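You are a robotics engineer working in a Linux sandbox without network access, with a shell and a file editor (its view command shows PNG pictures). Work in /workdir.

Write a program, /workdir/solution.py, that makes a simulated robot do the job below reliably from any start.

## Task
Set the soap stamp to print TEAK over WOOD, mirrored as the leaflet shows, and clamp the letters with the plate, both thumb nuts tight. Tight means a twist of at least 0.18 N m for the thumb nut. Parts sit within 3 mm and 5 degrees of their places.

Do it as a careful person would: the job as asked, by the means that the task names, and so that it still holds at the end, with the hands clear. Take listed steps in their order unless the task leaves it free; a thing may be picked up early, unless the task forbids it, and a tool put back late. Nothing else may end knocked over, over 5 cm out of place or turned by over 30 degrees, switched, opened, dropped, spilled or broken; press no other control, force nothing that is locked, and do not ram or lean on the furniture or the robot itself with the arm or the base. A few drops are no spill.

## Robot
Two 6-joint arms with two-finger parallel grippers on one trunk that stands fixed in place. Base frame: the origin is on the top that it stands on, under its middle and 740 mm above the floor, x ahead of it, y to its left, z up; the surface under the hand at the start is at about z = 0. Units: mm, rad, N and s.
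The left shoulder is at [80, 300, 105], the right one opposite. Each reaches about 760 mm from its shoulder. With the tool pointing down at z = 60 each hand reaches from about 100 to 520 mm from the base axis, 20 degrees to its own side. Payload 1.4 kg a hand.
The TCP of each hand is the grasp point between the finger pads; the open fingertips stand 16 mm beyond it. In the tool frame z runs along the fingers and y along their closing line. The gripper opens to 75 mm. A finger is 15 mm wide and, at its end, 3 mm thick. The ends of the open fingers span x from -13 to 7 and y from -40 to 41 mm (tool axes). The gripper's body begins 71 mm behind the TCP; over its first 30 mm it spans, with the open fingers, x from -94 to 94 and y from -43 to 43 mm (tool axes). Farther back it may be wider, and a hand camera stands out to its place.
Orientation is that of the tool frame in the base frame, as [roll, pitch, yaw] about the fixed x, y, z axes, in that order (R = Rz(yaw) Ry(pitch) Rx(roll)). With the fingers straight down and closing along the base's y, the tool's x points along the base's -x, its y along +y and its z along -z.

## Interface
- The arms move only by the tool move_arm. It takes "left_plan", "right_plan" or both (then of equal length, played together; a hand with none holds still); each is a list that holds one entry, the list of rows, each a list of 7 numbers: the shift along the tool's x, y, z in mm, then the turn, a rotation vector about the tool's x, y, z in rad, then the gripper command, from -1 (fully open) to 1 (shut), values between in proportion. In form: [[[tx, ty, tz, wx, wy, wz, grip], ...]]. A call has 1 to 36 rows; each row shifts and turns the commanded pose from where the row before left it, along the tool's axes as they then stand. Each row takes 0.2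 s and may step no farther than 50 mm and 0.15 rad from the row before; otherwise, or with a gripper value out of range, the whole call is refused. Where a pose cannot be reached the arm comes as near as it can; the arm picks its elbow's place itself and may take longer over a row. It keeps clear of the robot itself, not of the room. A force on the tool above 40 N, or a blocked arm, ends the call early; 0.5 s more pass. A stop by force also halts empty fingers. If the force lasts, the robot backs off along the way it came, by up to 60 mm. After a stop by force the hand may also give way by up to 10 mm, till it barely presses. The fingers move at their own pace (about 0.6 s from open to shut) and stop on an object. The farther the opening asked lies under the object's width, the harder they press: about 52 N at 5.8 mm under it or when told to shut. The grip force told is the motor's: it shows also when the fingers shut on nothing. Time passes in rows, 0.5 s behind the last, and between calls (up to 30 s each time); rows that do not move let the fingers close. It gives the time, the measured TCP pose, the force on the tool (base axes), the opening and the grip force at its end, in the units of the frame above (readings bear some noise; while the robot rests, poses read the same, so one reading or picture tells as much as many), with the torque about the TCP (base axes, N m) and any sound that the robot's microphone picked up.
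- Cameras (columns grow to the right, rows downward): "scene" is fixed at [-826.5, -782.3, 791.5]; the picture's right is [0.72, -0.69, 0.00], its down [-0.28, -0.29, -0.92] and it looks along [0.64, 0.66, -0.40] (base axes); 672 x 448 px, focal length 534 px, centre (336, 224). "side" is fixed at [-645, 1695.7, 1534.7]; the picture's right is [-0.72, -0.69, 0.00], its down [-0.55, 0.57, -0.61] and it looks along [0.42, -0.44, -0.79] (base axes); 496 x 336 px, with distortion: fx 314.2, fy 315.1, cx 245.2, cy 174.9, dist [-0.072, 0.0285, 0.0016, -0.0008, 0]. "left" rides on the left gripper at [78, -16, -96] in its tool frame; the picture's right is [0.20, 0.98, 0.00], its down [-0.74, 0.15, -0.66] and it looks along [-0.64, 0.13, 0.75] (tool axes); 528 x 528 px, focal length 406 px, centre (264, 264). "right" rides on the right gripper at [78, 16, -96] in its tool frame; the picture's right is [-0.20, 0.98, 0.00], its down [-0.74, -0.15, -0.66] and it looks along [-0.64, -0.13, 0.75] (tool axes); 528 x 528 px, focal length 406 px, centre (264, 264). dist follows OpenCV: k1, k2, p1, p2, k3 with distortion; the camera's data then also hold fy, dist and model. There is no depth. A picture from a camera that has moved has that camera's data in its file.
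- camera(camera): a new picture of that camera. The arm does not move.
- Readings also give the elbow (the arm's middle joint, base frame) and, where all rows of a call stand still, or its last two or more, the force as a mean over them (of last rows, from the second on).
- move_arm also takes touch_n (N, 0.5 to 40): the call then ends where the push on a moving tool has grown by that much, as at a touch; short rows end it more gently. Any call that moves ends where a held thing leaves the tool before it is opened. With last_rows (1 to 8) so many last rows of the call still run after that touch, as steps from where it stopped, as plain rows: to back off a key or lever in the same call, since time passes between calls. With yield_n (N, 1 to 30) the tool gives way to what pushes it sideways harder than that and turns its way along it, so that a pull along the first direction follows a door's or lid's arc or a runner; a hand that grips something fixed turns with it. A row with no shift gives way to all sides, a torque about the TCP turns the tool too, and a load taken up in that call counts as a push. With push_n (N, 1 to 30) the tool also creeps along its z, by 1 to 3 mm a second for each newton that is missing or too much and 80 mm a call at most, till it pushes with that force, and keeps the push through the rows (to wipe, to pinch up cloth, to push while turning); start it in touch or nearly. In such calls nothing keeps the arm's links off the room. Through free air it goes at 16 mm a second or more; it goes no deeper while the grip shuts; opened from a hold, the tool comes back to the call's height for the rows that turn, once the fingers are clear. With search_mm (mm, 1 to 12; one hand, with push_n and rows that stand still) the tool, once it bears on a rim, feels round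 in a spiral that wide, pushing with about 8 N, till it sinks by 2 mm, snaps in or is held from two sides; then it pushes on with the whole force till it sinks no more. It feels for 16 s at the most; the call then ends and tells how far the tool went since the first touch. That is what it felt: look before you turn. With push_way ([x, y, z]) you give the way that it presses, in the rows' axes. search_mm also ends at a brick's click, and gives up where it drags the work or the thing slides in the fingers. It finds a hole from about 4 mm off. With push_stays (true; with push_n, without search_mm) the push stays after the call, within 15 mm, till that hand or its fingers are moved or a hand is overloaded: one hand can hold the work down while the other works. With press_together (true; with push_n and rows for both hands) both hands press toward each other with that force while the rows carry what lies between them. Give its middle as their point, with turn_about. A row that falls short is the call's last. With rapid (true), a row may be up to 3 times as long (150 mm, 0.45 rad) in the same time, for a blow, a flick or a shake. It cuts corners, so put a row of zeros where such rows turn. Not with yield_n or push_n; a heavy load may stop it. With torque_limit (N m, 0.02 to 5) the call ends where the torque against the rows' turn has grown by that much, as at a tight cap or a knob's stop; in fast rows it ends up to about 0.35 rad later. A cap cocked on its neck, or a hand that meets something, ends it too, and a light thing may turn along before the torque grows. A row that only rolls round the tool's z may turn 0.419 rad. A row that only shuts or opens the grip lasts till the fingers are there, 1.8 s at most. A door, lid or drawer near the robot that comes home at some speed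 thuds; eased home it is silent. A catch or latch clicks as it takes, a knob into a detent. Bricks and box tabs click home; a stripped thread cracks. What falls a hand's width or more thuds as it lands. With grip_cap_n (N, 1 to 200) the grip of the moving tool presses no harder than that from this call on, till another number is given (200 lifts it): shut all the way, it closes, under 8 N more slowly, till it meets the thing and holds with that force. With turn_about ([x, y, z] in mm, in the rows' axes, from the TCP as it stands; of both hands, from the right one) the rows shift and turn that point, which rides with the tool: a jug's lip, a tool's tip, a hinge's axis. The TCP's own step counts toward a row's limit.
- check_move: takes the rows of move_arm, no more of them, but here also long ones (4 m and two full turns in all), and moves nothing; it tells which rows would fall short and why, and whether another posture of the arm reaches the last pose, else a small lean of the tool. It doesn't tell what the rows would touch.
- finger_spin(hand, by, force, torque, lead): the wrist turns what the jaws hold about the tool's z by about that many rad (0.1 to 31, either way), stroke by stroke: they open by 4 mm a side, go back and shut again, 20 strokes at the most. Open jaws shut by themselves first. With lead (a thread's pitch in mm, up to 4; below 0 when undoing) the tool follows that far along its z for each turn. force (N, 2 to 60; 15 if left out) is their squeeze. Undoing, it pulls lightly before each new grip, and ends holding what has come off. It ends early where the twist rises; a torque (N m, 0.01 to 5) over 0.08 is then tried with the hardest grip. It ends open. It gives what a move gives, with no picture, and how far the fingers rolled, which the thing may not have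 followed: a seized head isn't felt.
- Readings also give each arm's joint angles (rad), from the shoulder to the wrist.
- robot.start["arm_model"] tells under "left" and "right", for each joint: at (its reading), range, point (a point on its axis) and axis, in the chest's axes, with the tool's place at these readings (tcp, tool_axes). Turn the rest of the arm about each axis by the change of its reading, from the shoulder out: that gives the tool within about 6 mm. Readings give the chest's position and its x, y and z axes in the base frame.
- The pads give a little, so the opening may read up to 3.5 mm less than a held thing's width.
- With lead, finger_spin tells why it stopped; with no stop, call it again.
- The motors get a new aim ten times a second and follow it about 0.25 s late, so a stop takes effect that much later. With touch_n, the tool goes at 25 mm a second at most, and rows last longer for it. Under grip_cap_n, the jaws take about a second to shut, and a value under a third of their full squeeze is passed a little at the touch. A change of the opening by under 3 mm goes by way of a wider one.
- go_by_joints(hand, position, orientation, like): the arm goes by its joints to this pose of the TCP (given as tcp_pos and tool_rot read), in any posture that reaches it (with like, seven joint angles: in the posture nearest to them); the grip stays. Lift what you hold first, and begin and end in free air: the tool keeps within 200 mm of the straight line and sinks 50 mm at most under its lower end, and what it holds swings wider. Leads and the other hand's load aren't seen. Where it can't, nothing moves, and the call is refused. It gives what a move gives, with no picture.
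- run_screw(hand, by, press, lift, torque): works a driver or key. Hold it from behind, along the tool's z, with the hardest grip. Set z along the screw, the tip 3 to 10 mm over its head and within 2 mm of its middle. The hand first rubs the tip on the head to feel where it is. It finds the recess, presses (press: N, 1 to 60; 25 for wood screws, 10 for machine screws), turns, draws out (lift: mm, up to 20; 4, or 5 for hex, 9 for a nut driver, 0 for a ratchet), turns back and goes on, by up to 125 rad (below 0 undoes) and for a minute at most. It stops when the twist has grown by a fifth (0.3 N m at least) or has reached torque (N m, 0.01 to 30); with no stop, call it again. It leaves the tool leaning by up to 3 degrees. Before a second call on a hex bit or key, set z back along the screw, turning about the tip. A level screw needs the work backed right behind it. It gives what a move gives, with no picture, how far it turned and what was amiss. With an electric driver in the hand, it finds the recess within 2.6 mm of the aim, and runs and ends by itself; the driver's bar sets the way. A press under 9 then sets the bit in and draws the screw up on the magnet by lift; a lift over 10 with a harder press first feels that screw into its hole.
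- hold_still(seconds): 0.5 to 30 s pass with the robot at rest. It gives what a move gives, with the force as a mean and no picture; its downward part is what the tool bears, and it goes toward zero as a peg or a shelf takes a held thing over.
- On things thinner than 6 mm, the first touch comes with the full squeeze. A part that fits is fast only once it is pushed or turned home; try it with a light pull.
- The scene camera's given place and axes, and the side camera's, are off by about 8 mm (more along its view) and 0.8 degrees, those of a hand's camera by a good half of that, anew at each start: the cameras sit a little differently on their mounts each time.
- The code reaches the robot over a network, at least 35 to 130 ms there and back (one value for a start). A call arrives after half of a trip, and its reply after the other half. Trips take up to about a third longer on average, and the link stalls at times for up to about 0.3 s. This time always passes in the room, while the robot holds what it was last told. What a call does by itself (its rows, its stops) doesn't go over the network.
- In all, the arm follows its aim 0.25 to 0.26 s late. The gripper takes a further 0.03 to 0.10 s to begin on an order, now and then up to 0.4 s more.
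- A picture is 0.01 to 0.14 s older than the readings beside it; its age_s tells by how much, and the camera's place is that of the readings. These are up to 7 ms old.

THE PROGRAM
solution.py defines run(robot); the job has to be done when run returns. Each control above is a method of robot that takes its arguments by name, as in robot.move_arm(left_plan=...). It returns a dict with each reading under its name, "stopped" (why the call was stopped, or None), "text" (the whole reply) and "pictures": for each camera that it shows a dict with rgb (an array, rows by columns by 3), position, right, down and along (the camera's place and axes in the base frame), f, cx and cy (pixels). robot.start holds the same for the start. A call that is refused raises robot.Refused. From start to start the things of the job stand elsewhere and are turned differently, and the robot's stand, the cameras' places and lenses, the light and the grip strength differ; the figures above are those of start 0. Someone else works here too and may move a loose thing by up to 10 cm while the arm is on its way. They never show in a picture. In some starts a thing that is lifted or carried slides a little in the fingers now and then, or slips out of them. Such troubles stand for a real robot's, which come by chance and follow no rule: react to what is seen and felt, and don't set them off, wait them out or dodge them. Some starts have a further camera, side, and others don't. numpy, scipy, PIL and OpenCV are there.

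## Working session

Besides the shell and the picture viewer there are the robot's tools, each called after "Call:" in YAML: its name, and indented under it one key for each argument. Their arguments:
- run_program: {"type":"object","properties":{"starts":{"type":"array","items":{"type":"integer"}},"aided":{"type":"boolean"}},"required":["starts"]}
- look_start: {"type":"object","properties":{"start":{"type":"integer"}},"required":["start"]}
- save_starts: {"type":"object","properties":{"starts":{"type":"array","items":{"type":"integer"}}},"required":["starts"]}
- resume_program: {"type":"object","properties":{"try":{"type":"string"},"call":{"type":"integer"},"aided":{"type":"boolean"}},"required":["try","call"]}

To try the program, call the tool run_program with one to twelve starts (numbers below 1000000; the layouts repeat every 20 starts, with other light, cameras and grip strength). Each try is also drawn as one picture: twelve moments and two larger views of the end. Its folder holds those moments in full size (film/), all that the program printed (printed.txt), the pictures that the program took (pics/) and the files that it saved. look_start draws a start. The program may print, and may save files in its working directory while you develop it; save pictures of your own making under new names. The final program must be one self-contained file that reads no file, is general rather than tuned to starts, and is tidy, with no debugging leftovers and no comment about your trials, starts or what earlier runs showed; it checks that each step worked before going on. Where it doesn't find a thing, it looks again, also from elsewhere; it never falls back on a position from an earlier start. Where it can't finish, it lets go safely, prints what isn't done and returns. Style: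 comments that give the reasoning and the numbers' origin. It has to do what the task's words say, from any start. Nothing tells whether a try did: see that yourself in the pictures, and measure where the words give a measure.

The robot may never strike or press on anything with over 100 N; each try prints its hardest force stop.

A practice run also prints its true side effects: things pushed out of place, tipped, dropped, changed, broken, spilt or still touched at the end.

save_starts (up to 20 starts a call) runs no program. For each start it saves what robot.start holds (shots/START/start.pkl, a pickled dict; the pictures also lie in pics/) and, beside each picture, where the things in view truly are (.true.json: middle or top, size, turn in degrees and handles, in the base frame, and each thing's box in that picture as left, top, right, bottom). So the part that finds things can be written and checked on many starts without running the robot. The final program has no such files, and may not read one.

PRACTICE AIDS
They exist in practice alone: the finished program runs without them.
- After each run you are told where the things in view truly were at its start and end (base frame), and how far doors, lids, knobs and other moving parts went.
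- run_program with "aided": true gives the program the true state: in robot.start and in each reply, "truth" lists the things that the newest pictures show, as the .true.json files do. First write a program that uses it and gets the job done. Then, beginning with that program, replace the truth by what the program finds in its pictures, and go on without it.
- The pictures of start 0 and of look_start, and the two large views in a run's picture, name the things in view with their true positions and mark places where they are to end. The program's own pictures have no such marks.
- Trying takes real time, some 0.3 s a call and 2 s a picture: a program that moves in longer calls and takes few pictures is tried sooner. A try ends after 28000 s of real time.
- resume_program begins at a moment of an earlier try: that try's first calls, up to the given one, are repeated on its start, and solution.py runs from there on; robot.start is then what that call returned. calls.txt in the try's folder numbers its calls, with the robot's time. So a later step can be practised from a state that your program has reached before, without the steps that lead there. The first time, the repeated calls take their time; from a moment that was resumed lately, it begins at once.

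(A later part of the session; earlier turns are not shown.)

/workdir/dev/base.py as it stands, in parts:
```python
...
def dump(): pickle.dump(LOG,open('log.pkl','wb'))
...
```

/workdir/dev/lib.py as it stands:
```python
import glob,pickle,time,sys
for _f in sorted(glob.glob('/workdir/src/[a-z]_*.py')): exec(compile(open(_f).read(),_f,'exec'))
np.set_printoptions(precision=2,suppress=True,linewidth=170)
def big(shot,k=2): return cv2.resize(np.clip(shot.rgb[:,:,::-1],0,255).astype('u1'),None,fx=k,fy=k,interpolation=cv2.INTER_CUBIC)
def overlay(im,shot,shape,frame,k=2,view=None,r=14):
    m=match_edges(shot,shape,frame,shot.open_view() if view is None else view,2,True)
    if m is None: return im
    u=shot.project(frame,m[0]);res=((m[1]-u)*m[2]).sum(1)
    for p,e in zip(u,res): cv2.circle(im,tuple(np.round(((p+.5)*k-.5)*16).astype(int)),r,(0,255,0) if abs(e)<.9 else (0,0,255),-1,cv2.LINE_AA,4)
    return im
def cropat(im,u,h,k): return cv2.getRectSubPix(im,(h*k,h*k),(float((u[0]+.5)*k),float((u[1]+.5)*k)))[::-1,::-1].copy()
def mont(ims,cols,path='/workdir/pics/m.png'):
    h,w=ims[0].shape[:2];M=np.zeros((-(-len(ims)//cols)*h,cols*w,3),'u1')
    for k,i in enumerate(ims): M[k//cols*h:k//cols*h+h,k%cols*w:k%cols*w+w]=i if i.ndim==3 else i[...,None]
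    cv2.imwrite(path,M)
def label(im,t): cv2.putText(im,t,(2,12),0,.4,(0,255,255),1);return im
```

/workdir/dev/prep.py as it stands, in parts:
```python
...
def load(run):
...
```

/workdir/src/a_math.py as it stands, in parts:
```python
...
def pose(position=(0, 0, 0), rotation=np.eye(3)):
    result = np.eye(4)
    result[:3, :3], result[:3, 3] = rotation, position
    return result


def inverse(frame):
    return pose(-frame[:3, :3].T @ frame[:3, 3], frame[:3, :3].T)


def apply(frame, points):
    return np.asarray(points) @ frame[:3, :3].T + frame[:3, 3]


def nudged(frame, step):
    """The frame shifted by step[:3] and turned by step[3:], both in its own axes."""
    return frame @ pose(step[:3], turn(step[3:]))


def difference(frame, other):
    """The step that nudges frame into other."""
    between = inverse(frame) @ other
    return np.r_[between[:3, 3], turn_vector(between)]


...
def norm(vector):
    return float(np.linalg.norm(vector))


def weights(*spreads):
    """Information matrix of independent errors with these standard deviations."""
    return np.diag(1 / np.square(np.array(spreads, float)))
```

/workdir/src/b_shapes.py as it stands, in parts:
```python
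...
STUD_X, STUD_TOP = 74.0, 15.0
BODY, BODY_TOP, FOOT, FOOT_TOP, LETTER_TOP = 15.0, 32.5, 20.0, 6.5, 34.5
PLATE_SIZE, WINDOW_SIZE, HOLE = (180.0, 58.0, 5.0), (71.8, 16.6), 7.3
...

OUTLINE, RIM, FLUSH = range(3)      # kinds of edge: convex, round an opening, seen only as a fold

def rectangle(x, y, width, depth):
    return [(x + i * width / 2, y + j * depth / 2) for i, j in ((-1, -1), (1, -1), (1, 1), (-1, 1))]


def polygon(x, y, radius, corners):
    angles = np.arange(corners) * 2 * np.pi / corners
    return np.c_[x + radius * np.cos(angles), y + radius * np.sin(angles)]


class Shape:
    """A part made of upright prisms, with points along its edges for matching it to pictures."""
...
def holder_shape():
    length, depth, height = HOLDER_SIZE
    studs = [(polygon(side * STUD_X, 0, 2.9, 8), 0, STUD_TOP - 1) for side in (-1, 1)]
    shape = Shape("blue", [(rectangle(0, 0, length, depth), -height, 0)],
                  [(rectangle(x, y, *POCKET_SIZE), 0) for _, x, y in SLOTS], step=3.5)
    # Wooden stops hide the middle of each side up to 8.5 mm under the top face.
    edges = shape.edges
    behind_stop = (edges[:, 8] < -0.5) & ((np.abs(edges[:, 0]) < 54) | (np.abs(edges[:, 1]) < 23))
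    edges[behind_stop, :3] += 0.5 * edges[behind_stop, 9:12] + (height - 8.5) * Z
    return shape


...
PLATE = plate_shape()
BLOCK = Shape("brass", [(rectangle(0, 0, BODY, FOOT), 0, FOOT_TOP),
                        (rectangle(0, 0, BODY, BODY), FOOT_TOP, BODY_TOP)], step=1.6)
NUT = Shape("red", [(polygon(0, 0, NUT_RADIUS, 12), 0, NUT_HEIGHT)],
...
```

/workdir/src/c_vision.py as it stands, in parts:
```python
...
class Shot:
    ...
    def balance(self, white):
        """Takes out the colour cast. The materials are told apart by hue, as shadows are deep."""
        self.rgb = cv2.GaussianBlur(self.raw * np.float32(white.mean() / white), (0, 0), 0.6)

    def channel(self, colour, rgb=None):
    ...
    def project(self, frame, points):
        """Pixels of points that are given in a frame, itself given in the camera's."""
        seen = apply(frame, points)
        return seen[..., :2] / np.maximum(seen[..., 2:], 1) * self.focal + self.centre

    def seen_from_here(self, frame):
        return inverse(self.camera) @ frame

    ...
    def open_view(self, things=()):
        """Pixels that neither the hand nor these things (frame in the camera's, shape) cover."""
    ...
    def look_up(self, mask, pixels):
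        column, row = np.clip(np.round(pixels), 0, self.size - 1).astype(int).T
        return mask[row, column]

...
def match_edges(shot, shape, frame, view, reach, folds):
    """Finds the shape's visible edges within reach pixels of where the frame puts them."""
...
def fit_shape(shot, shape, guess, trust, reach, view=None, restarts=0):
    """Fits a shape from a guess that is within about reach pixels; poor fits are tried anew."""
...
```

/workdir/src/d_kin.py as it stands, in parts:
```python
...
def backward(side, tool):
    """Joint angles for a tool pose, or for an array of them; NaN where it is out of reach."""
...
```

View /workdir/pics/m.png

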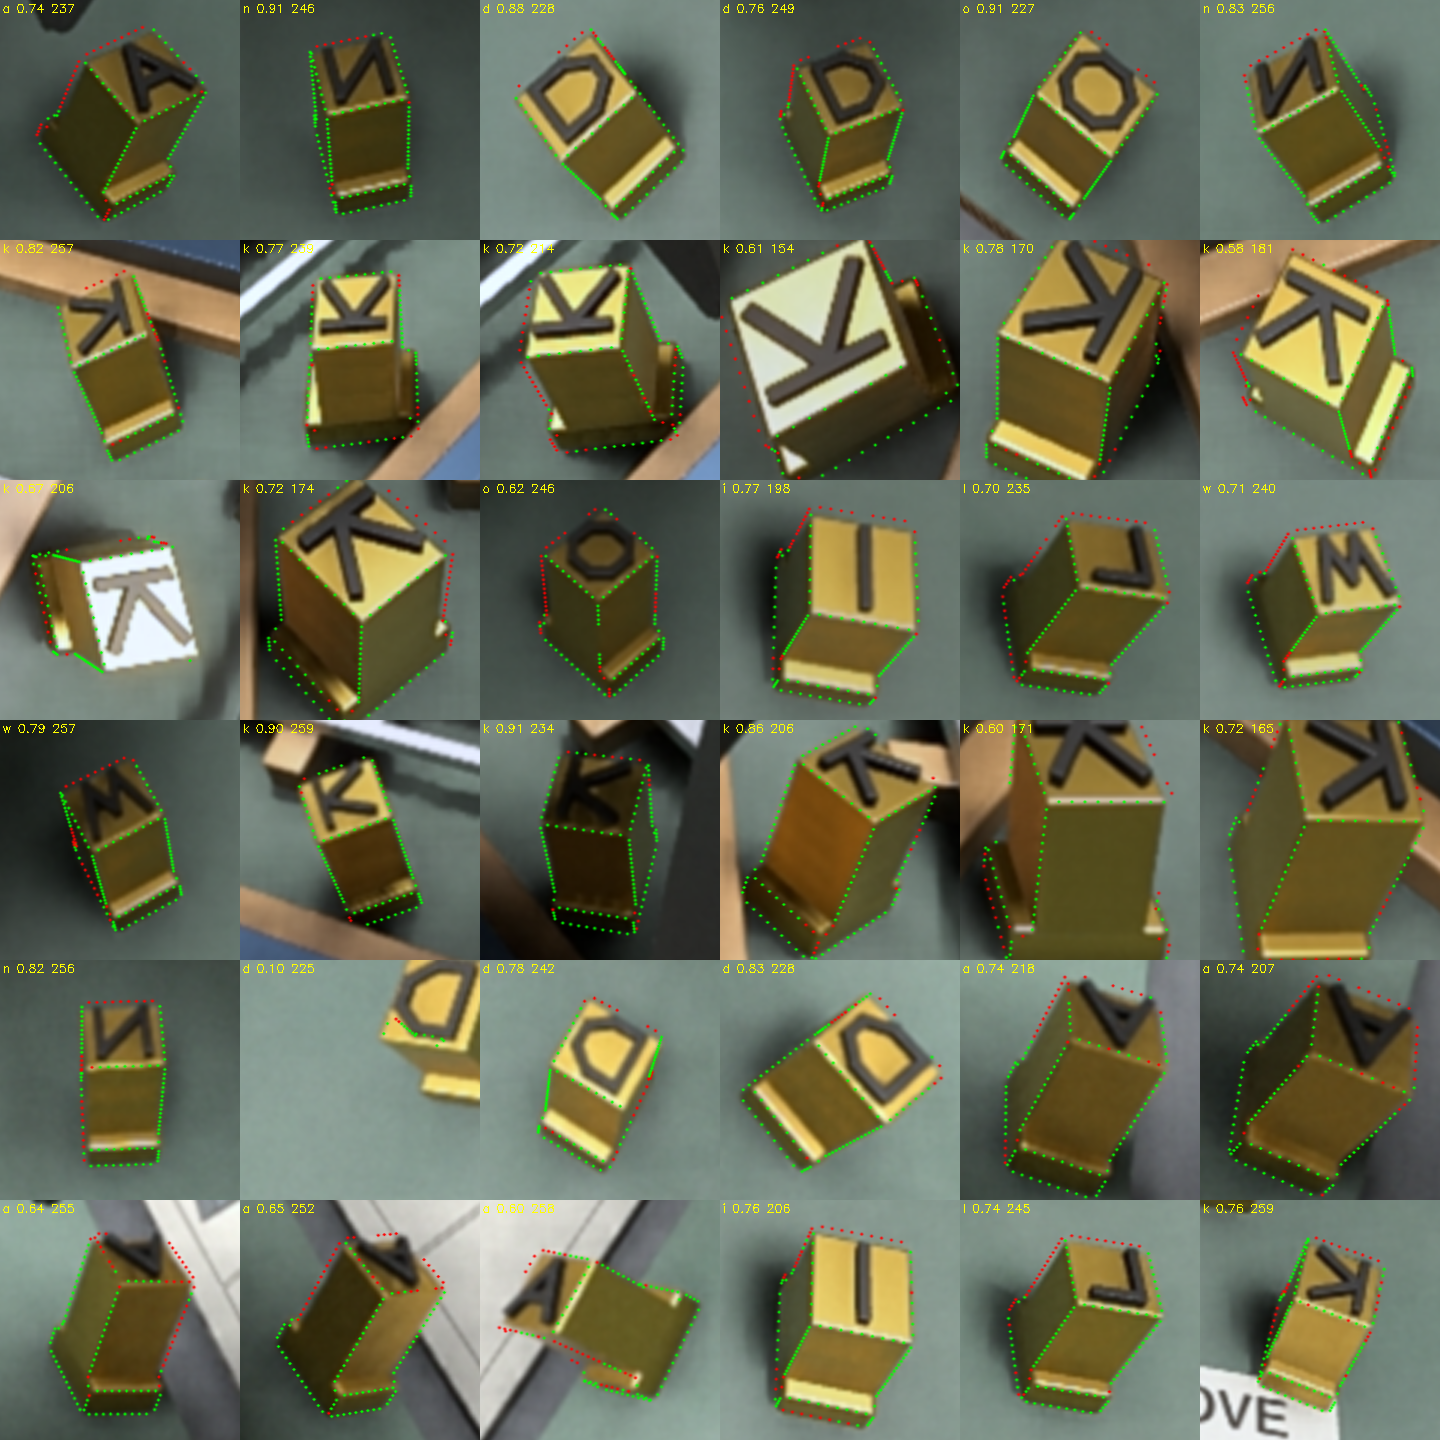

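```bash
cd /workdir; cat > dev/b2.py <<'E'
exec(open('/workdir/dev/lib.py').read())
D=pickle.load(open('dev/data.pkl','rb'));out=[o for o in pickle.load(open('dev/bf.pkl','rb')) if o[3].share>.55]
for run,i,*_ in out: s=D[run][i];s.balance(s.white);s.view=s.open_view()
def ev(b,bt,f,ft):
    B=Shape("brass",[(rectangle(0,0,b,f),0,ft),(rectangle(0,0,b,b),ft,bt)],step=1.6);e=[];dz=[]
    for run,i,l,r,d in out:
        s=D[run][i];r2=fit_shape(s,B,r.frame,weights(4,4,4,.01,.01,.05),5,s.view)
        m=match_edges(s,B,r2.frame,s.view,2,True);res=((m[1]-s.project(r2.frame,m[0]))*m[2]).sum(1)
        e.append((np.minimum(res**2,1).sum()+m[3]-len(res))/m[3]);dz.append(difference(r.frame,r2.frame)[2]+d[2])
    return np.mean(e),np.mean(dz)
for bt in(30,31,31.5,32,32.5): print('bt',bt,ev(15,bt,20,6.5))
for ft in(5,5.5,6,6.5,7): print('ft',ft,ev(15,31.5,20,ft))
for b in(14.4,14.7,15,15.3): print('b',b,ev(b,31.5,b+5,6),ev(b,32,20,6),ev(b,31,b+5,6))
E
time python3 dev/b2.py; grep -h foot_top_z shots/0/pics/000_right.true.json | head -3; python3 -c "
import json
for t in json.load(open('/workdir/shots/0/pics/000_scene.true.json'))['things'][:20]: print(t)"
```

```text
bt 30 (np.float64(0.39047996168131466), np.float64(-1.352465381895094))
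bt 31 (np.float64(0.32369252039707563), np.float64(-2.8913672598891953))
bt 31.5 (np.float64(0.30144885402132077), np.float64(-3.780923020696103))
bt 32 (np.float64(0.2928501978650192), np.float64(-4.600886541934845))
bt 32.5 (np.float64(0.2874263184757149), np.float64(-5.483607036221221))
ft 5 (np.float64(0.3544339659350673), np.float64(-4.047016148699878))
ft 5.5 (np.float64(0.33471632658126893), np.float64(-4.048408947975373))
ft 6 (np.float64(0.31209479668082135), np.float64(-3.966743988521217))
ft 6.5 (np.float64(0.30144885402132077), np.float64(-3.780923020696103))
ft 7 (np.float64(0.3084540137295345), np.float64(-3.652925890034667))
b 14.4 (np.float64(0.27728005061114963), np.float64(-0.3810204806986271)) (np.float64(0.301959540521319), np.float64(-1.6843900035016488)) (np.float64(0.2801172531413703), np.float64(0.35766867061300045))
b 14.7 (np.float64(0.28771668998039507), np.float64(-2.32099079314569)) (np.float64(0.2913601610843936), np.float64(-3.36607371809303)) (np.float64(0.29288223766030747), np.float64(-1.5376984859111442))
b 15 (np.float64(0.31209479668082135), np.float64(-3.966743988521217)) (np.float64(0.3048235041395697), np.float64(-4.745800887230023)) (np.float64(0.3252142949094467), np.float64(-3.143146286088035))
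b 15.3 (np.float64(0.3429817652827652), np.float64(-5.5119274666973626)) (np.float64(0.3415948428075658), np.float64(-6.013673845545787)) (np.float64(0.3637186662323256), np.float64(-4.569600523949156))
{"time_s": 0.0, "things": [{"name": "letter t block", "centre": [346.0, -278.0, 26.0], "size": [15.0, 20.0, 34.0], "yaw": 33.0, "tilt": 0, "foot_top_z": [9.0, 44.0], "box": [255, 0, 270, 7]}, {"name": "letter e block", "centre": [165.0, 0.0, 9.0], "size": [15.0, 20.0, 34.0], "yaw": -94.0, "tilt": 97, "foot_top_z": [-3.0, 21.0]}, {"name": "letter a block", "centre": [421.0, -383.0, 26.0], "size": [15.0, 20.0, 34.0], "yaw": -78.0, "tilt": 0, "foot_top_z": [9.0, 44.0], "box": [80, 155, 135, 218]}, {"name": "letter k block", "centre": [336.0, -57.0, 26.0], "size": [15.0, 20.0, 34.0], "yaw": -48.0, "tilt": 0, "foot_top_z": [9.0, 44.0]}, {"name": "letter w block", "centre": [264.0, 120.0, 26.0], "size": [15.0, 20.0, 34.0], "yaw": 81.0, "tilt": 0, "foot_top_z": [9.0, 44.0]}, {"name": "letter o block", "centre": [235.0, -161.0, 26.0], "size": [15.0, 20.0, 34.0], "yaw": 84.0, "tilt": 0, "foot_top_z": [9.0, 44.0]}, {"name": "letter o block", "centre": [452.0, 311.0, 26.0], "size": [15.0, 20.0, 34.0], "yaw": 144.0, "tilt": 0, "foot_top_z": [9.0, 44.0]}, {"name": "keeper plate", "centre": [282.0, -30.0, 22.0], "size": [180.0, 58.0, 5.0], "yaw": -90.0, "tilt": 0, "foot_top_z": [19.0, 24.0]}, {"name": "thumb nut", "centre": [345.0, 149.0, 17.0], "size": [28.0, 28.0, 16.0], "yaw": -12.0, "tilt": 0, "foot_top_z": [9.0, 25.0]}, {"name": "thumb nut", "centre": [291.0, -264.0, 17.0], "size": [28.0, 28.0, 16.0], "yaw": -5.0, "tilt": 0, "foot_top_z": [9.0, 25.0]}, {"name": "letter n block", "centre": [452.0, -305.0, 26.0], "size": [15.0, 20.0, 34.0], "yaw": -90.0, "tilt": 0, "foot_top_z": [9.0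, 44.0], "box": [242, 173, 275, 233]}, {"name": "letter i block", "centre": [387.0, 245.0, 26.0], "size": [15.0, 20.0, 34.0], "yaw": 90.0, "tilt": 0, "foot_top_z": [9.0, 44.0]}, {"name": "letter l block", "centre": [452.0, 190.0, 26.0], "size": [15.0, 20.0, 34.0], "yaw": -90.0, "tilt": 0, "foot_top_z": [9.0, 44.0]}, {"name": "type holder", "centre": [397.0, -30.0, 24.0], "size": [184.0, 72.0, 30.0], "yaw": -90.0, "tilt": 0, "foot_top_z": [9.0, 39.0]}, {"name": "stamp board", "centre": [367.0, -30.0, 10.0], "size": [850.0, 300.0, 19.0], "yaw": -90.0, "tilt": 0, "foot_top_z": [0.0, 19.0], "box": [0, 0, 528, 292]}, {"name": "leaflet", "centre": [632.0, -30.0, 133.0], "size": [420.0, 193.0, 265.0], "yaw": -90.0, "tilt": 0, "foot_top_z": [0.0, 265.0], "box": [371, 233, 528, 461]}]}
{'name': 'letter t block', 'centre': [346.0, -278.0, 26.0], 'size': [15.0, 20.0, 34.0], 'yaw': 33.0, 'tilt': 0, 'foot_top_z': [9.0, 44.0], 'box': [518, 312, 528, 327]}
{'name': 'letter e block', 'centre': [165.0, 0.0, 9.0], 'size': [15.0, 20.0, 34.0], 'yaw': -94.0, 'tilt': 97, 'foot_top_z': [-3.0, 21.0], 'box': [390, 301, 402, 313]}
{'name': 'letter a block', 'centre': [421.0, -383.0, 26.0], 'size': [15.0, 20.0, 34.0], 'yaw': -78.0, 'tilt': 0, 'foot_top_z': [9.0, 44.0], 'box': [571, 318, 581, 333]}
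{'name': 'letter k block', 'centre': [336.0, -57.0, 26.0], 'size': [15.0, 20.0, 34.0], 'yaw': -48.0, 'tilt': 0, 'foot_top_z': [9.0, 44.0], 'box': [447, 282, 454, 296]}
{'name': 'letter w block', 'centre': [264.0, 120.0, 26.0], 'size': [15.0, 20.0, 34.0], 'yaw': 81.0, 'tilt': 0, 'foot_top_z': [9.0, 44.0], 'box': [383, 269, 391, 281]}
{'name': 'letter o block', 'centre': [235.0, -161.0, 26.0], 'size': [15.0, 20.0, 34.0], 'yaw': 84.0, 'tilt': 0, 'foot_top_z': [9.0, 44.0], 'box': [456, 310, 466, 324]}
{'name': 'letter o block', 'centre': [452.0, 311.0, 26.0], 'size': [15.0, 20.0, 34.0], 'yaw': 144.0, 'tilt': 0, 'foot_top_z': [9.0, 44.0], 'box': [378, 232, 384, 243]}
{'name': 'keeper plate', 'centre': [282.0, -30.0, 22.0], 'size': [180.0, 58.0, 5.0], 'yaw': -90.0, 'tilt': 0, 'foot_top_z': [19.0, 24.0], 'box': [400, 278, 464, 310]}
{'name': 'thumb nut', 'centre': [345.0, 149.0, 17.0], 'size': [28.0, 28.0, 16.0], 'yaw': -12.0, 'tilt': 0, 'foot_top_z': [9.0, 25.0], 'box': [392, 261, 402, 269]}
{'name': 'thumb nut', 'centre': [291.0, -264.0, 17.0], 'size': [28.0, 28.0, 16.0], 'yaw': -5.0, 'tilt': 0, 'foot_top_z': [9.0, 25.0], 'box': [502, 322, 513, 333]}
{'name': 'letter n block', 'centre': [452.0, -305.0, 26.0], 'size': [15.0, 20.0, 34.0], 'yaw': -90.0, 'tilt': 0, 'foot_top_z': [9.0, 44.0], 'box': [547, 302, 557, 316]}
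{'name': 'letter i block', 'centre': [387.0, 245.0, 26.0], 'size': [15.0, 20.0, 34.0], 'yaw': 90.0, 'tilt': 0, 'foot_top_z': [9.0, 44.0], 'box': [379, 244, 386, 255]}
{'name': 'letter l block', 'centre': [452.0, 190.0, 26.0], 'size': [15.0, 20.0, 34.0], 'yaw': -90.0, 'tilt': 0, 'foot_top_z': [9.0, 44.0], 'box': [405, 244, 412, 255]}
{'name': 'type holder', 'centre': [397.0, -30.0, 24.0], 'size': [184.0, 72.0, 30.0], 'yaw': -90.0, 'tilt': 0, 'foot_top_z': [9.0, 39.0], 'box': [422, 265, 483, 299]}
{'name': 'stamp board', 'centre': [367.0, -30.0, 10.0], 'size': [850.0, 300.0, 19.0], 'yaw': -90.0, 'tilt': 0, 'foot_top_z': [0.0, 19.0], 'box': [314, 230, 618, 383]}
{'name': 'leaflet', 'centre': [632.0, -30.0, 133.0], 'size': [420.0, 193.0, 265.0], 'yaw': -90.0, 'tilt': 0, 'foot_top_z': [0.0, 265.0], 'box': [426, 167, 564, 297]}
real	0m9.965s
user	0m9.902s
sys	0m0.224s
```

```bash
cd /workdir; cat > dev/b2.py <<'E'
exec(open('/workdir/dev/lib.py').read())
D=pickle.load(open('dev/data.pkl','rb'));out=[o for o in pickle.load(open('dev/bf.pkl','rb')) if o[3].share>.55]
for run,i,*_ in out: s=D[run][i];s.balance(s.white);s.view=s.open_view()
def ev(b,bt,f,ft,keep=None):
    B=Shape("brass",[(rectangle(0,0,b,f),0.2,ft),(rectangle(0,0,b,b),ft,bt)],step=1.6);e=[];dz=[]
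    for run,i,l,r,d in out:
        s=D[run][i];r2=fit_shape(s,B,nudged(r.frame,-d*[0,0,1,0,0,0]),weights(4,4,3,.01,.01,.05),5,s.view)
        m=match_edges(s,B,r2.frame,s.view,2,True);res=((m[1]-s.project(r2.frame,m[0]))*m[2]).sum(1)
        e.append((np.minimum(res**2,1).sum()+m[3]-len(res))/m[3]);dz.append(difference(r.frame,r2.frame)[2]+d[2])
        if keep is not None: keep.append((run,i,l,r2))
    return np.array([np.mean(e)*100,np.mean(dz),np.std(dz)])
for b in(14.2,14.4,14.6):
  for bt in(31.5,32,32.5): print(b,bt,ev(b,bt,b+5,6.5),ev(b,bt,b+5.4,6.5),ev(b,bt,b+5,7))
K=[];ev(14.4,32,19.4,6.5,K)
ims=[]
g=(np.arange(120)-59.5)/6
for run,i,l,r in sorted(K,key=lambda k:k[2]):
    s=D[run][i];P=np.stack([*np.meshgrid(g,-g),np.full((120,120),34.3)],-1);u=np.float32(s.project(r.frame,P))
    im=cv2.remap(s.rgb,u[...,0],u[...,1],cv2.INTER_CUBIC)[...,::-1];ims.append(label(np.clip(im*200/np.percentile(im,90),0,255).astype('u1'),l))
mont(ims,10);pickle.dump(K,open('dev/bk.pkl','wb'))
E
time python3 dev/b2.py
```

```text
14.2 31.5 [26.47  1.17  1.44] [27.31  0.73  1.41] [25.84  1.3   1.37]
14.2 32 [27.52  0.5   1.45] [28.51  0.11  1.42] [25.92  0.58  1.44]
14.2 32.5 [28.83 -0.04  1.5 ] [29.71 -0.37  1.49] [27.25 -0.02  1.49]
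14.4 31.5 [26.63  0.01  1.27] [26.77 -0.41  1.28] [26.22  0.15  1.25]
14.4 32 [26.9  -0.67  1.32] [27.34 -1.03  1.35] [25.6  -0.57  1.31]
14.4 32.5 [28.26 -1.22  1.45] [28.78 -1.57  1.47] [26.43 -1.22  1.4 ]
14.6 31.5 [27.69 -1.02  1.16] [27.74 -1.45  1.17] [27.41 -0.85  1.17]
14.6 32 [27.42 -1.74  1.19] [27.94 -2.15  1.19] [26.54 -1.62  1.21]
14.6 32.5 [28.23 -2.38  1.3 ] [28.92 -2.69  1.35] [26.71 -2.34  1.28]
real	0m12.800s
user	0m12.708s
sys	0m0.260s
```

View /workdir/pics/m.png

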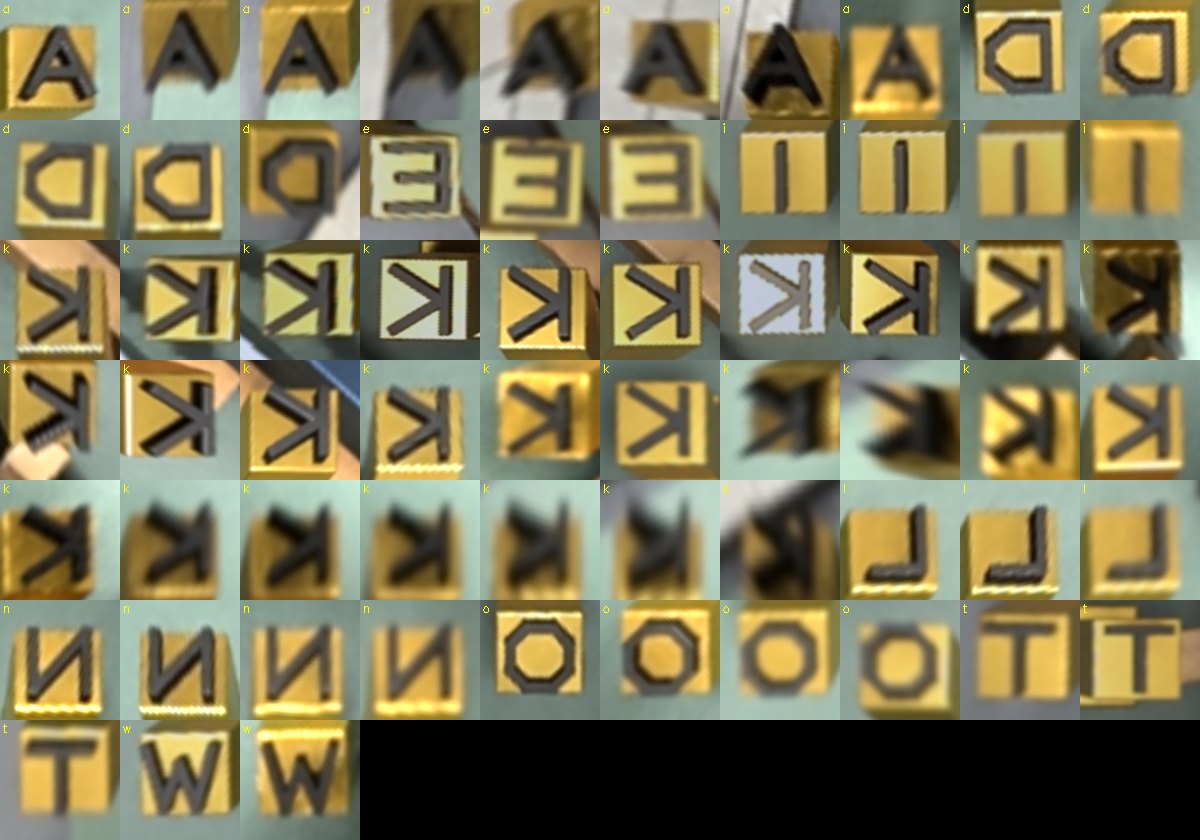

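```bash
cd /workdir; cut -c1-150 runs/006_start0/out.txt | sed -n '1,40p'; cat > dev/sag.py <<'E'
exec(open('/workdir/dev/lib.py').read())
for run in('0','3','8'):
  L=pickle.load(open(f'runs/006_start{run}/log.pkl','rb'))
  for side in('right','left'):
    Ls=[l for l in L if l['side']==side and l['tag'] in('s1','s0','s2','holder')]
    qc=np.array([backward(side,pose(l['cp'],l['cR'])) for l in Ls]);q=np.array([backward(side,pose(l['p'],l['R'])) for l in Ls])
    d=(q-qc)[1:]/DEG;sg=np.sign(np.diff(qc,axis=0))
    print(run,side,'mean',d.mean(0),'lag',(d*sg).mean(0),'res',(d-d.mean(0)-sg*(d*sg).mean(0)).std(0))
E
python3 dev/sag.py
```

```text
right t 2.3 cmd [ 277.51 -401.43  160.  ] err [ 0.99  2.23 -0.9 ] [-0.08 -0.22 -0.01] f [ 1.  -0.4  0.4] w 0.0 stop None False
right t 4.5 cmd [ 300. -300.  160.] err [-0.9  0.5  1.1] [ 0.02 -0.29 -0.09] f [ 0.3 -0.5 -0.1] w 0.0 stop None False
right t 6.8 cmd [ 277.51 -198.57  160.  ] err [ 0.49 -1.63  0.9 ] [0.06 0.09 0.01] f [-0.3 -0.1  0.7] w 0.0 stop None False
right t 9.0 cmd [ 214.27 -116.15  160.  ] err [ 0.03 -0.85  0.9 ] [-0.15  0.    0.17] f [-0.7 -0.8  0.2] w 0.0 stop None False
right t 11.3 cmd [122.12 -68.18 160.  ] err [ 0.88 -1.02 -0.1 ] [ 0.01  0.03 -0.08] f [-0.1  0.1 -0.7] w 0.0 stop None False
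right t 13.5 cmd [  91.06 -184.09  140.  ] err [ 0.54  0.59 -2.8 ] [-0.01 -0.03  0.09] f [1.4 0.2 0.8] w 0.0 stop None False
right t 16.6 cmd [ 163.92 -240.    140.  ] err [ 1.18 -0.2   0.  ] [-0.29 -0.03 -0.11] f [-0.9  0.  -0.2] w 0.0 stop None False
right t 19.6 cmd [ 175.91 -331.06  140.  ] err [-1.21 -0.84 -0.3 ] [-0.06  0.13 -0.1 ] f [-1.1  0.5 -0.5] w 0.0 stop None False
right t 22.4 cmd [ 351.3  -406.03  195.  ] err [-1.   -0.87 -1.1 ] [-0.09  0.02  0.18] f [-1.1  0.7 -0.8] w 0.0 stop None False
right t 24.7 cmd [ 368.82 -272.98  195.  ] err [ 0.88 -0.02 -0.1 ] [0.08 0.05 0.21] f [0.5 0.5 0.7] w 0.0 stop None False
right t 26.9 cmd [ 328.47 -145.    195.  ] err [-1.07 -0.9  -0.4 ] [ 0.14 -0.06  0.14] f [-0.2 -0.3 -0.4] w 0.0 stop None False
right t 32.4 cmd [412.24 -58.01 159.93] err [ 0.76 -2.69  0.27] [ 0.06 -0.26 -0.22] f [-1.   0.2  0.6] w 74.9 stop None False
right t 34.0 cmd [413.9  -30.51 122.93] err [ 0.5  -1.19 -0.53] [0.21 0.07 0.32] f [0.4 0.8 1.1] w 74.9 stop None False
right t 35.9 cmd [395.74 -31.18 149.84] err [ 0.46 -0.32 -2.54] [0.11 0.35 0.11] f [ 0.3  1.1 -0.5] w 74.9 stop None False
right t 37.9 cmd [386.24  -2.86  98.3 ] err [ 0.96 -1.14  0.6 ] [-0.09 -0.17  0.24] f [0.7 0.5 0.6] w 74.9 stop None False
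right t 40.2 cmd [407.72 -50.58  93.95] err [ 0.58 -0.42 -0.35] [-0.15 -0.42  0.12] f [2.4 2.1 0.6] w 74.9 stop None False
right t 42.4 cmd [374.19 -61.14 121.2 ] err [ 0.21  0.94 -1.6 ] [ 0.11  0.06 -0.08] f [ 2.2  1.  -0.1] w 74.9 stop None False
right t 43.8 cmd [362.81 -44.5  152.29] err [ 0.69 -0.7  -0.69] [0.13 0.14 0.05] f [-0.7 -0.3 -0.9] w 74.9 stop None False
right t 45.5 cmd [396.26 -43.83 118.05] err [ 1.34 -2.87 -0.05] [-0.12 -0.28  0.11] f [-2.3 -1.2 -1.4] w 74.9 stop None False
right t 47.7 cmd [372.44 -94.94 111.62] err [ 1.06 -1.46 -1.72] [-0.34 -0.19  0.32] f [1.6 0.9 0.1] w 74.9 stop None False
right t 51.0 cmd [359.3  -59.05 115.86] err [ 0.2  -0.75 -0.16] [ 0.15 -0.28  0.26] f [-1.6 -0.8 -1.4] w 74.9 stop None False
right t 53.4 cmd [370.45 -64.25  96.84] err [ 0.35 -0.15 -0.44] [0.1  0.27 0.09] f [0.7 1.5 0.5] w 74.9 stop None False
right t 56.5 cmd [400.07 -73.15 123.87] err [-0.57 -0.65 -2.27] [-0.13 -0.19  0.07] f [1.5 0.4 0.5] w 74.9 stop None False
right t 59.3 cmd [368.7  -49.33  95.43] err [-1.2  -0.67 -1.93] [0.09 0.28 0.43] f [ 2.4  0.1 -0.2] w 74.9 stop None False
right t 66.1 cmd [377.81 -29.5  167.29] err [ 0.29 -1.5   0.11] [ 0.47 -0.13 -0.36] f [-1.1 -2.6 -1.1] w 74.9 stop None False
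right t 67.7 cmd [362.81 -44.5  152.29] err [ 0.59 -0.4  -0.99] [ 0.13  0.14 -0.12] f [0.9 1.8 0.8] w 74.9 stop None False
right t 69.4 cmd [347.81 -59.5  142.29] err [-0.31 -0.9  -2.09] [ 0.16  0.25 -0.11] f [-0.4  0.9  0.4] w 74.9 stop None False
right t 70.9 cmd [362.81 -44.5  152.29] err [0.59 0.8  0.41] [ 0.39  0.01 -0.24] f [-0.3 -0.2 -0.4] w 74.9 stop None False
right t 72.2 cmd [362.81 -44.   152.29] err [0.19 1.   0.41] [ 0.39  0.01 -0.24] f [-0.7 -1.3 -0.2] w 74.9 stop None []
right t 73.4 cmd [362.81 -43.5  152.29] err [-0.01 -0.5  -0.79] [ 0.24  0.11 -0.24] f [0.5 0.6 0.8] w 74.9 stop None []
right t 74.7 cmd [362.81 -43.   152.29] err [ 0.29  0.2  -0.09] [ 0.39  0.02 -0.13] f [-1.2 -1.6 -0.2] w 74.9 stop None []
right t 75.9 cmd [362.81 -42.5  152.29] err [0.59 0.9  0.31] [ 0.39  0.02 -0.13] f [ 0.  -1.1  0. ] w 74.9 stop None []
right t 77.2 cmd [362.81 -43.   152.29] err [ 0.29  0.4  -1.39] [ 0.25  0.17 -0.23] f [ 0.2  0.8 -0.7] w 74.9 stop None []
right t 78.4 cmd [362.81 -43.5  152.29] err [-0.01  1.3  -1.29] [ 0.24  0.11 -0.12] f [ 0.7  0.4 -0.6] w 74.9 stop None []
right t 79.6 cmd [362.81 -44.   152.29] err [ 0.49  1.3  -1.19] [ 0.24  0.11 -0.24] f [-0.5 -0.2  0.5] w 74.9 stop None []
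right t 82.9 cmd [ 300. -300.  160.] err [ 1.6 -0.9 -1.4] [-0.21 -0.23  0.09] f [1.  0.7 0.7] w 0.0 stop None False
left t 85.1 cmd [277.51 401.43 160.  ] err [1.79 0.47 0.5 ] [ 0.23 -0.02 -0.21] f [1.9 0.6 1.2] w 0.0 stop None False
left t 87.4 cmd [300. 300. 160.] err [ 1.1  0.7 -1. ] [-0.32  0.11  0.09] f [-0.3  0.3 -0.2] w 0.0 stop None False
left t 89.6 cmd [277.51 198.57 160.  ] err [0.59 2.43 0.1 ] [-0.03  0.01 -0.01] f [ 1.1 -1.   1.4] w 0.0 stop None False
left t 91.9 cmd [214.27 116.15 160.  ] err [ 1.13  2.35 -0.1 ] [-0.06  0.07 -0.17] f [0.9 0.3 0.4] w 0.0 stop None False
0 right mean [-0.14 -0.13  0.32 -0.23 -0.02 -0.23] lag [-0.06 -0.14 -0.12 -0.09 -0.13 -0.13] res [0.13 0.21 0.34 0.27 0.13 0.21]
0 left mean [-0.12 -0.18  0.41 -0.26 -0.09 -0.24] lag [-0.12 -0.14 -0.03 -0.09 -0.11 -0.14] res [0.19 0.27 0.41 0.27 0.18 0.24]
3 right mean [-0.11 -0.19  0.23 -0.16 -0.1  -0.18] lag [-0.08 -0.05 -0.   -0.01 -0.08 -0.16] res [0.16 0.19 0.28 0.2  0.16 0.16]
3 left mean [-0.18 -0.14  0.26 -0.18 -0.07 -0.32] lag [-0.09 -0.05  0.04 -0.05 -0.09 -0.23] res [0.15 0.23 0.26 0.19 0.17 0.25]
8 right mean [-0.19 -0.02 -0.05  0.09 -0.13 -0.34] lag [-0.12 -0.03  0.03 -0.04 -0.12 -0.18] res [0.15 0.2  0.22 0.14 0.15 0.19]
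8 left mean [-0.11  0.05 -0.13  0.07 -0.04 -0.15] lag [-0.05 -0.05 -0.13 -0.1  -0.11 -0.14] res [0.15 0.19 0.27 0.23 0.16 0.16]
```

```bash
cd /workdir; python3 - <<'E'
import re
p='src/b_shapes.py';s=open(p).read()
s=s.replace("BODY, BODY_TOP, FOOT, FOOT_TOP, LETTER_TOP = 15.0, 32.5, 20.0, 6.5, 34.5","BODY, BODY_TOP, FOOT, FOOT_TOP, LETTER_TOP = 15.0, 32.0, 20.0, 7.0, 34.5")
s=s.replace("OUTLINE, RIM, FLUSH = range(3)      # kinds of edge: convex, round an opening, seen only as a fold","OUTLINE, RIM = range(2)             # kinds of edge: convex, or round an opening")
s=s.replace("    studs = [(polygon(side * STUD_X, 0, 2.9, 8), 0, STUD_TOP - 1) for side in (-1, 1)]\n","")
s=s.replace('''BLOCK = Shape("brass", [(rectangle(0, 0, BODY, FOOT), 0, FOOT_TOP),
                        (rectangle(0, 0, BODY, BODY), FOOT_TOP, BODY_TOP)], step=1.6)''','''# Its rounded edges make a block look 0.6 mm slimmer than it is.
BLOCK = Shape("brass", [(rectangle(0, 0, BODY - 0.6, FOOT - 0.6), 0.2, FOOT_TOP),
                        (rectangle(0, 0, BODY - 0.6, BODY - 0.6), FOOT_TOP, BODY_TOP)], step=1.6)''')
open(p,'w').write(s)
E
cat > dev/b3.py <<'E'
exec(open('/workdir/dev/lib.py').read())
D=pickle.load(open('dev/data.pkl','rb'));K=pickle.load(open('dev/bk.pkl','rb'))
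ST={'t':[[(-5.5,5.4),(5.5,5.4)],[(0,5.4),(0,-5.4)]],'e':[[(-4.5,5.4),(4.3,5.4),(4.3,-5.4),(-4.5,-5.4)],[(4.3,0),(-3,0)]],
'a':[[(-5,-5.4),(0,5.4),(5,-5.4)],[(-3,-1.4),(3,-1.4)]],'k':[[(4.2,5.4),(4.2,-5.4)],[(-4.3,5.4),(3.8,0),(-4.3,-5.4)]],
'w':[[(-5.7,5.4),(-3,-5.4),(0,1.5),(3,-5.4),(5.7,5.4)]],'o':[[(-2.3,5.4),(2.3,5.4),(5,2.3),(5,-2.3),(2.3,-5.4),(-2.3,-5.4),(-5,-2.3),(-5,2.3),(-2.3,5.4)]],
'd':[[(4.2,5.4),(4.2,-5.4),(-1,-5.4),(-4.7,-2.5),(-4.7,2.5),(-1,5.4),(4.2,5.4)]],'n':[[(-4.7,5.4),(-4.7,-5.4),(4.7,5.4),(4.7,-5.4)]],'i':[[(0,5.4),(0,-5.4)]],'l':[[(3.7,5.4),(3.7,-5.4),(-4,-5.4)]]}
g=(np.arange(280)-139.5)/14;ims=[]
for l in ST:
    c=sorted([(-(inverse(r.frame)[2,3]/norm(r.frame[:3,3]))**2/r.frame[2,3],run,i,r) for run,i,ll,r in K if ll==l],key=lambda v:v[0])
    for _,run,i,r in (c*2)[:2]:
        s=D[run][i];s.balance(s.white);P=np.stack([*np.meshgrid(g,-g),np.full((280,280),33.8)],-1);u=np.float32(s.project(r.frame,P))
        im=cv2.remap(s.rgb,u[...,0],u[...,1],cv2.INTER_CUBIC)[...,::-1];im=np.clip(im*200/np.percentile(im,90),0,255).astype('u1')
        for st in ST[l]: cv2.polylines(im,[np.int32(np.array(st)*(14,-14)+140)],False,(0,0,255),1)
        ims.append(im)
mont(ims,5)
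E
python3 dev/b3.py
```

```text
(no output)
```

View /workdir/pics/m.png

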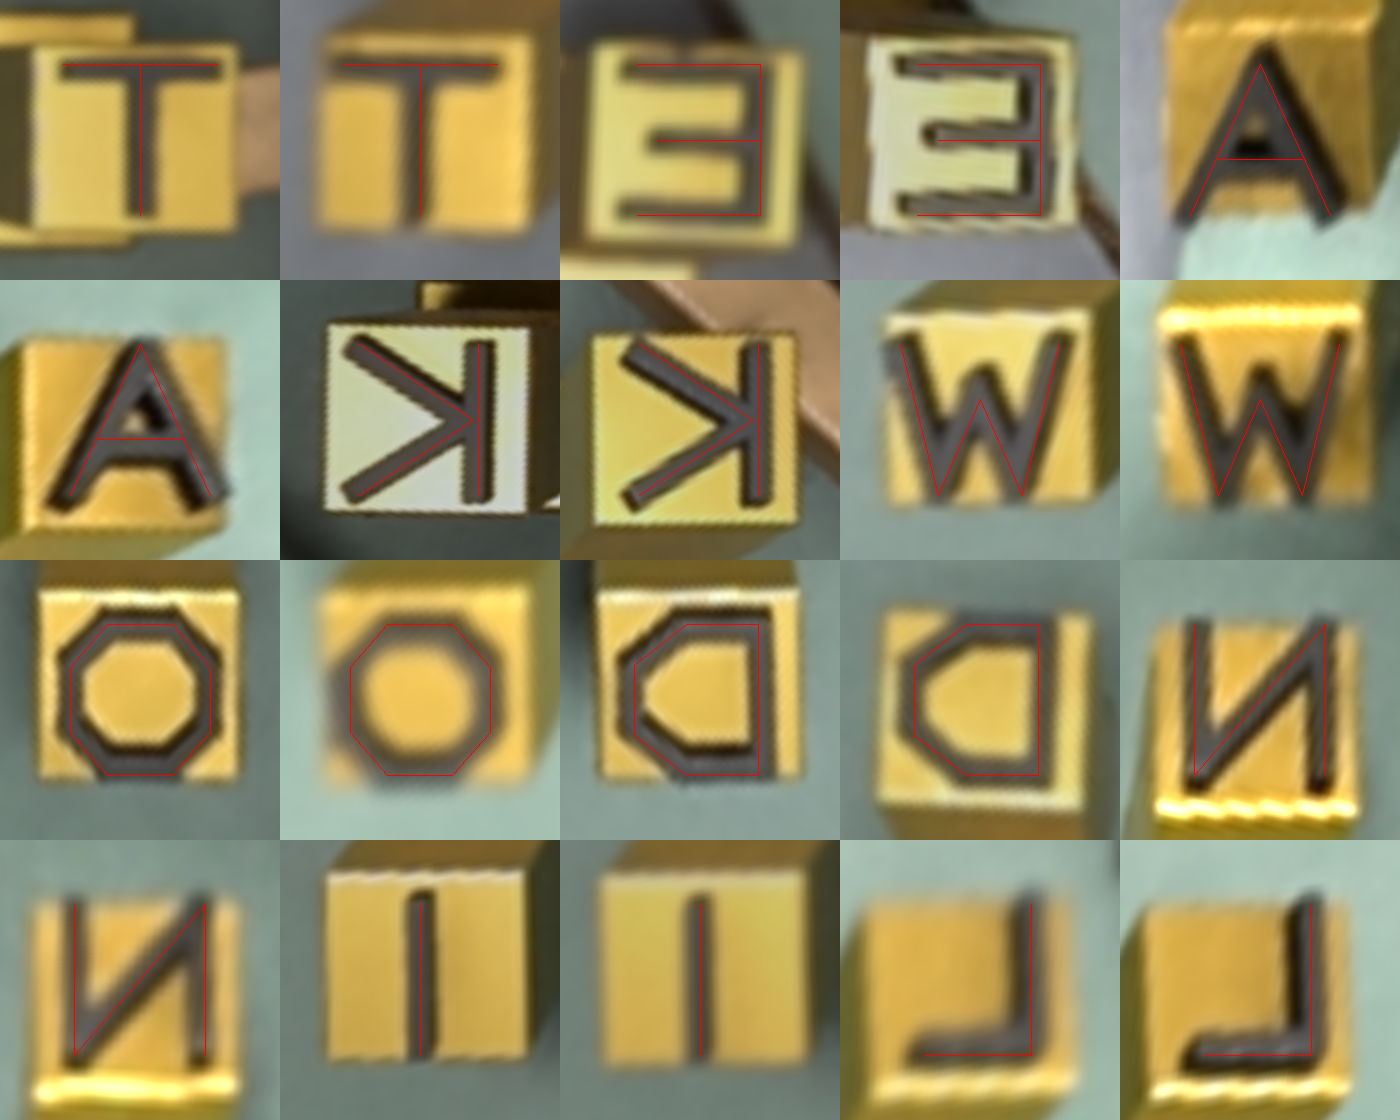

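```bash
cd /workdir; cat > dev/c1.py <<'E'
exec(open('/workdir/dev/lib.py').read())
D=pickle.load(open('dev/data.pkl','rb'))
rng=np.random.default_rng(0)
for run,S in D.items():
  for side in('right','left'):
    if run=='10' and side=='left': continue
    acc={k:[] for k in('holder','plate','board','table','wood')}
    for s in S:
        if s.side!=side: continue
        s.balance(s.white);v=s.open_view();H=s.seen_from_here(s.holder)
        P={'holder':np.c_[rng.uniform(45,85,50)*rng.choice([-1,1],50),rng.uniform(10,30,50)*rng.choice([-1,1],50),np.zeros(50)],
           'plate':np.c_[rng.uniform(45,65,50)*rng.choice([-1,1],50),rng.uniform(-20,20,50)-115,np.zeros(50)],
           'board':np.c_[rng.uniform(120,400,50),rng.uniform(-150,80,50),np.zeros(50)-15],
           'table':np.c_[rng.uniform(-300,300,50),rng.uniform(-260,-200,50),np.zeros(50)-24],
           'wood':np.c_[rng.uniform(-40,40,50),np.zeros(50)-42,np.zeros(50)-8]}
        for k,p in P.items():
            u=s.project(H,p);ok=s.look_up(v,u)&(apply(H,p)[:,2]>50);acc[k].append(s.look_up(s.rgb,u)[ok])
    print(run,side)
    for k,a in acc.items():
        a=np.vstack(a)
        if len(a): print('  %-7s'%k,*[c[:3]+str(np.round(100*np.percentile(s.channel(c,a),[10,50,90])).astype(int)) for c in('blue','steel','brass','red')],np.percentile(a.mean(1),[10,50,90]).round())
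E
python3 dev/c1.py
```

```text
0 right
  holder  blu[16 17 17] ste[1 2 3] bra[-17 -17 -16] red[-17 -17 -16] [ 29.  65. 133.]
  plate   blu[2 3 4] ste[0 1 1] bra[-4 -3 -2] red[-4 -3 -2] [126. 182. 252.]
  board   blu[1 3 3] ste[-9 -7 -6] bra[-3 -3 -2] red[-6 -5 -4] [ 68. 109. 130.]
  table   blu[2 2 3] ste[0 0 1] bra[-3 -2 -2] red[-3 -2 -2] [ 61. 137. 151.]
  wood    blu[-20 -17 -12] ste[-2 -1  0] bra[3 5 6] red[6 8 9] [ 88. 147. 173.]
0 left
  holder  blu[15 17 17] ste[1 2 3] bra[-17 -17 -15] red[-17 -17 -15] [ 43.  73. 121.]
  plate   blu[2 2 3] ste[1 1 2] bra[-3 -2 -2] red[-3 -2 -2] [148. 165. 245.]
  board   blu[-3  2  3] ste[-9 -7 -6] bra[-3 -2  2] red[-5 -5 -2] [ 61. 114. 142.]
  table   blu[2 2 3] ste[0 1 1] bra[-3 -2 -2] red[-3 -2 -2] [ 84. 146. 159.]
  wood    blu[-22 -19 -14] ste[-2 -1  0] bra[3 6 6] red[ 7  9 10] [ 42. 148. 168.]
3 right
  holder  blu[14 16 17] ste[0 2 3] bra[-17 -16 -14] red[-17 -16 -14] [ 54.  85. 130.]
  plate   blu[1 2 2] ste[0 0 1] bra[-2 -2 -1] red[-2 -2 -1] [174. 206. 249.]
  board   blu[2 3 3] ste[-8 -7 -6] bra[-3 -3 -2] red[-5 -5 -4] [100. 149. 174.]
  table   blu[-8  2  3] ste[0 0 1] bra[-3 -2 -2] red[-3 -2  4] [111. 166. 194.]
  wood    blu[-21 -17 -12] ste[-7 -2 -1] bra[5 6 8] red[ 3  8 10] [101. 192. 213.]
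3 left
  holder  blu[14 16 17] ste[1 2 3] bra[-17 -16 -14] red[-17 -16 -14] [ 53.  82. 116.]
  plate   blu[1 2 2] ste[0 1 1] bra[-2 -2 -1] red[-2 -2 -1] [167. 200. 236.]
  board   blu[2 2 3] ste[-8 -7 -6] bra[-3 -2 -2] red[-5 -5 -4] [ 90. 145. 170.]
  table   blu[2 2 2] ste[0 0 1] bra[-3 -2 -2] red[-2 -2 -2] [ 83. 160. 191.]
  wood    blu[-22 -16 -13] ste[-3 -2  0] bra[5 6 7] red[ 5  7 10] [ 69. 172. 194.]
8 right
  holder  blu[14 16 17] ste[0 1 2] bra[-17 -16 -14] red[-17 -16 -14] [ 50.  71. 134.]
  plate   blu[-2  1  1] ste[-1  0  0] bra[-1 -1  1] red[-1 -1  0] [135. 176. 254.]
  board   blu[2 2 2] ste[-9 -8 -7] bra[-2 -2 -2] red[-5 -5 -4] [ 88. 121. 140.]
  table   blu[1 2 2] ste[0 0 0] bra[-2 -2 -1] red[-2 -2 -1] [ 91. 146. 163.]
  wood    blu[-21 -19 -12] ste[-2 -1  0] bra[3 6 6] red[ 6  9 10] [ 83. 165. 194.]
8 left
  holder  blu[15 16 17] ste[1 2 2] bra[-17 -16 -15] red[-17 -16 -15] [ 56.  83. 111.]
  plate   blu[1 1 2] ste[0 0 1] bra[-2 -1 -1] red[-2 -1 -1] [160. 198. 250.]
  board   blu[-3  2  3] ste[-9 -8 -7] bra[-3 -2  3] red[-5 -5 -3] [ 83. 141. 161.]
  table   blu[2 2 2] ste[0 0 1] bra[-2 -2 -2] red[-2 -2 -2] [ 72. 161. 177.]
  wood    blu[-20 -19 -16] ste[-2 -1  0] bra[5 6 6] red[8 9 9] [ 76. 182. 198.]
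10 right
  holder  blu[14 15 16] ste[0 1 1] bra[-16 -15 -14] red[-16 -15 -14] [33. 67. 94.]
  plate   blu[-1  0  0] ste[-1  0  0] bra[0 0 1] red[0 0 1] [132. 188. 237.]
  board   blu[0 1 1] ste[-9 -8 -7] bra[-1 -1  0] red[-5 -4 -4] [105. 137. 151.]
  table   blu[0 0 1] ste[-1  0  0] bra[-1  0  0] red[-1  0  0] [ 95. 142. 169.]
  wood    blu[-22 -21 -17] ste[-2 -1  0] bra[4 6 7] red[ 8 10 11] [ 71. 134. 184.]
```

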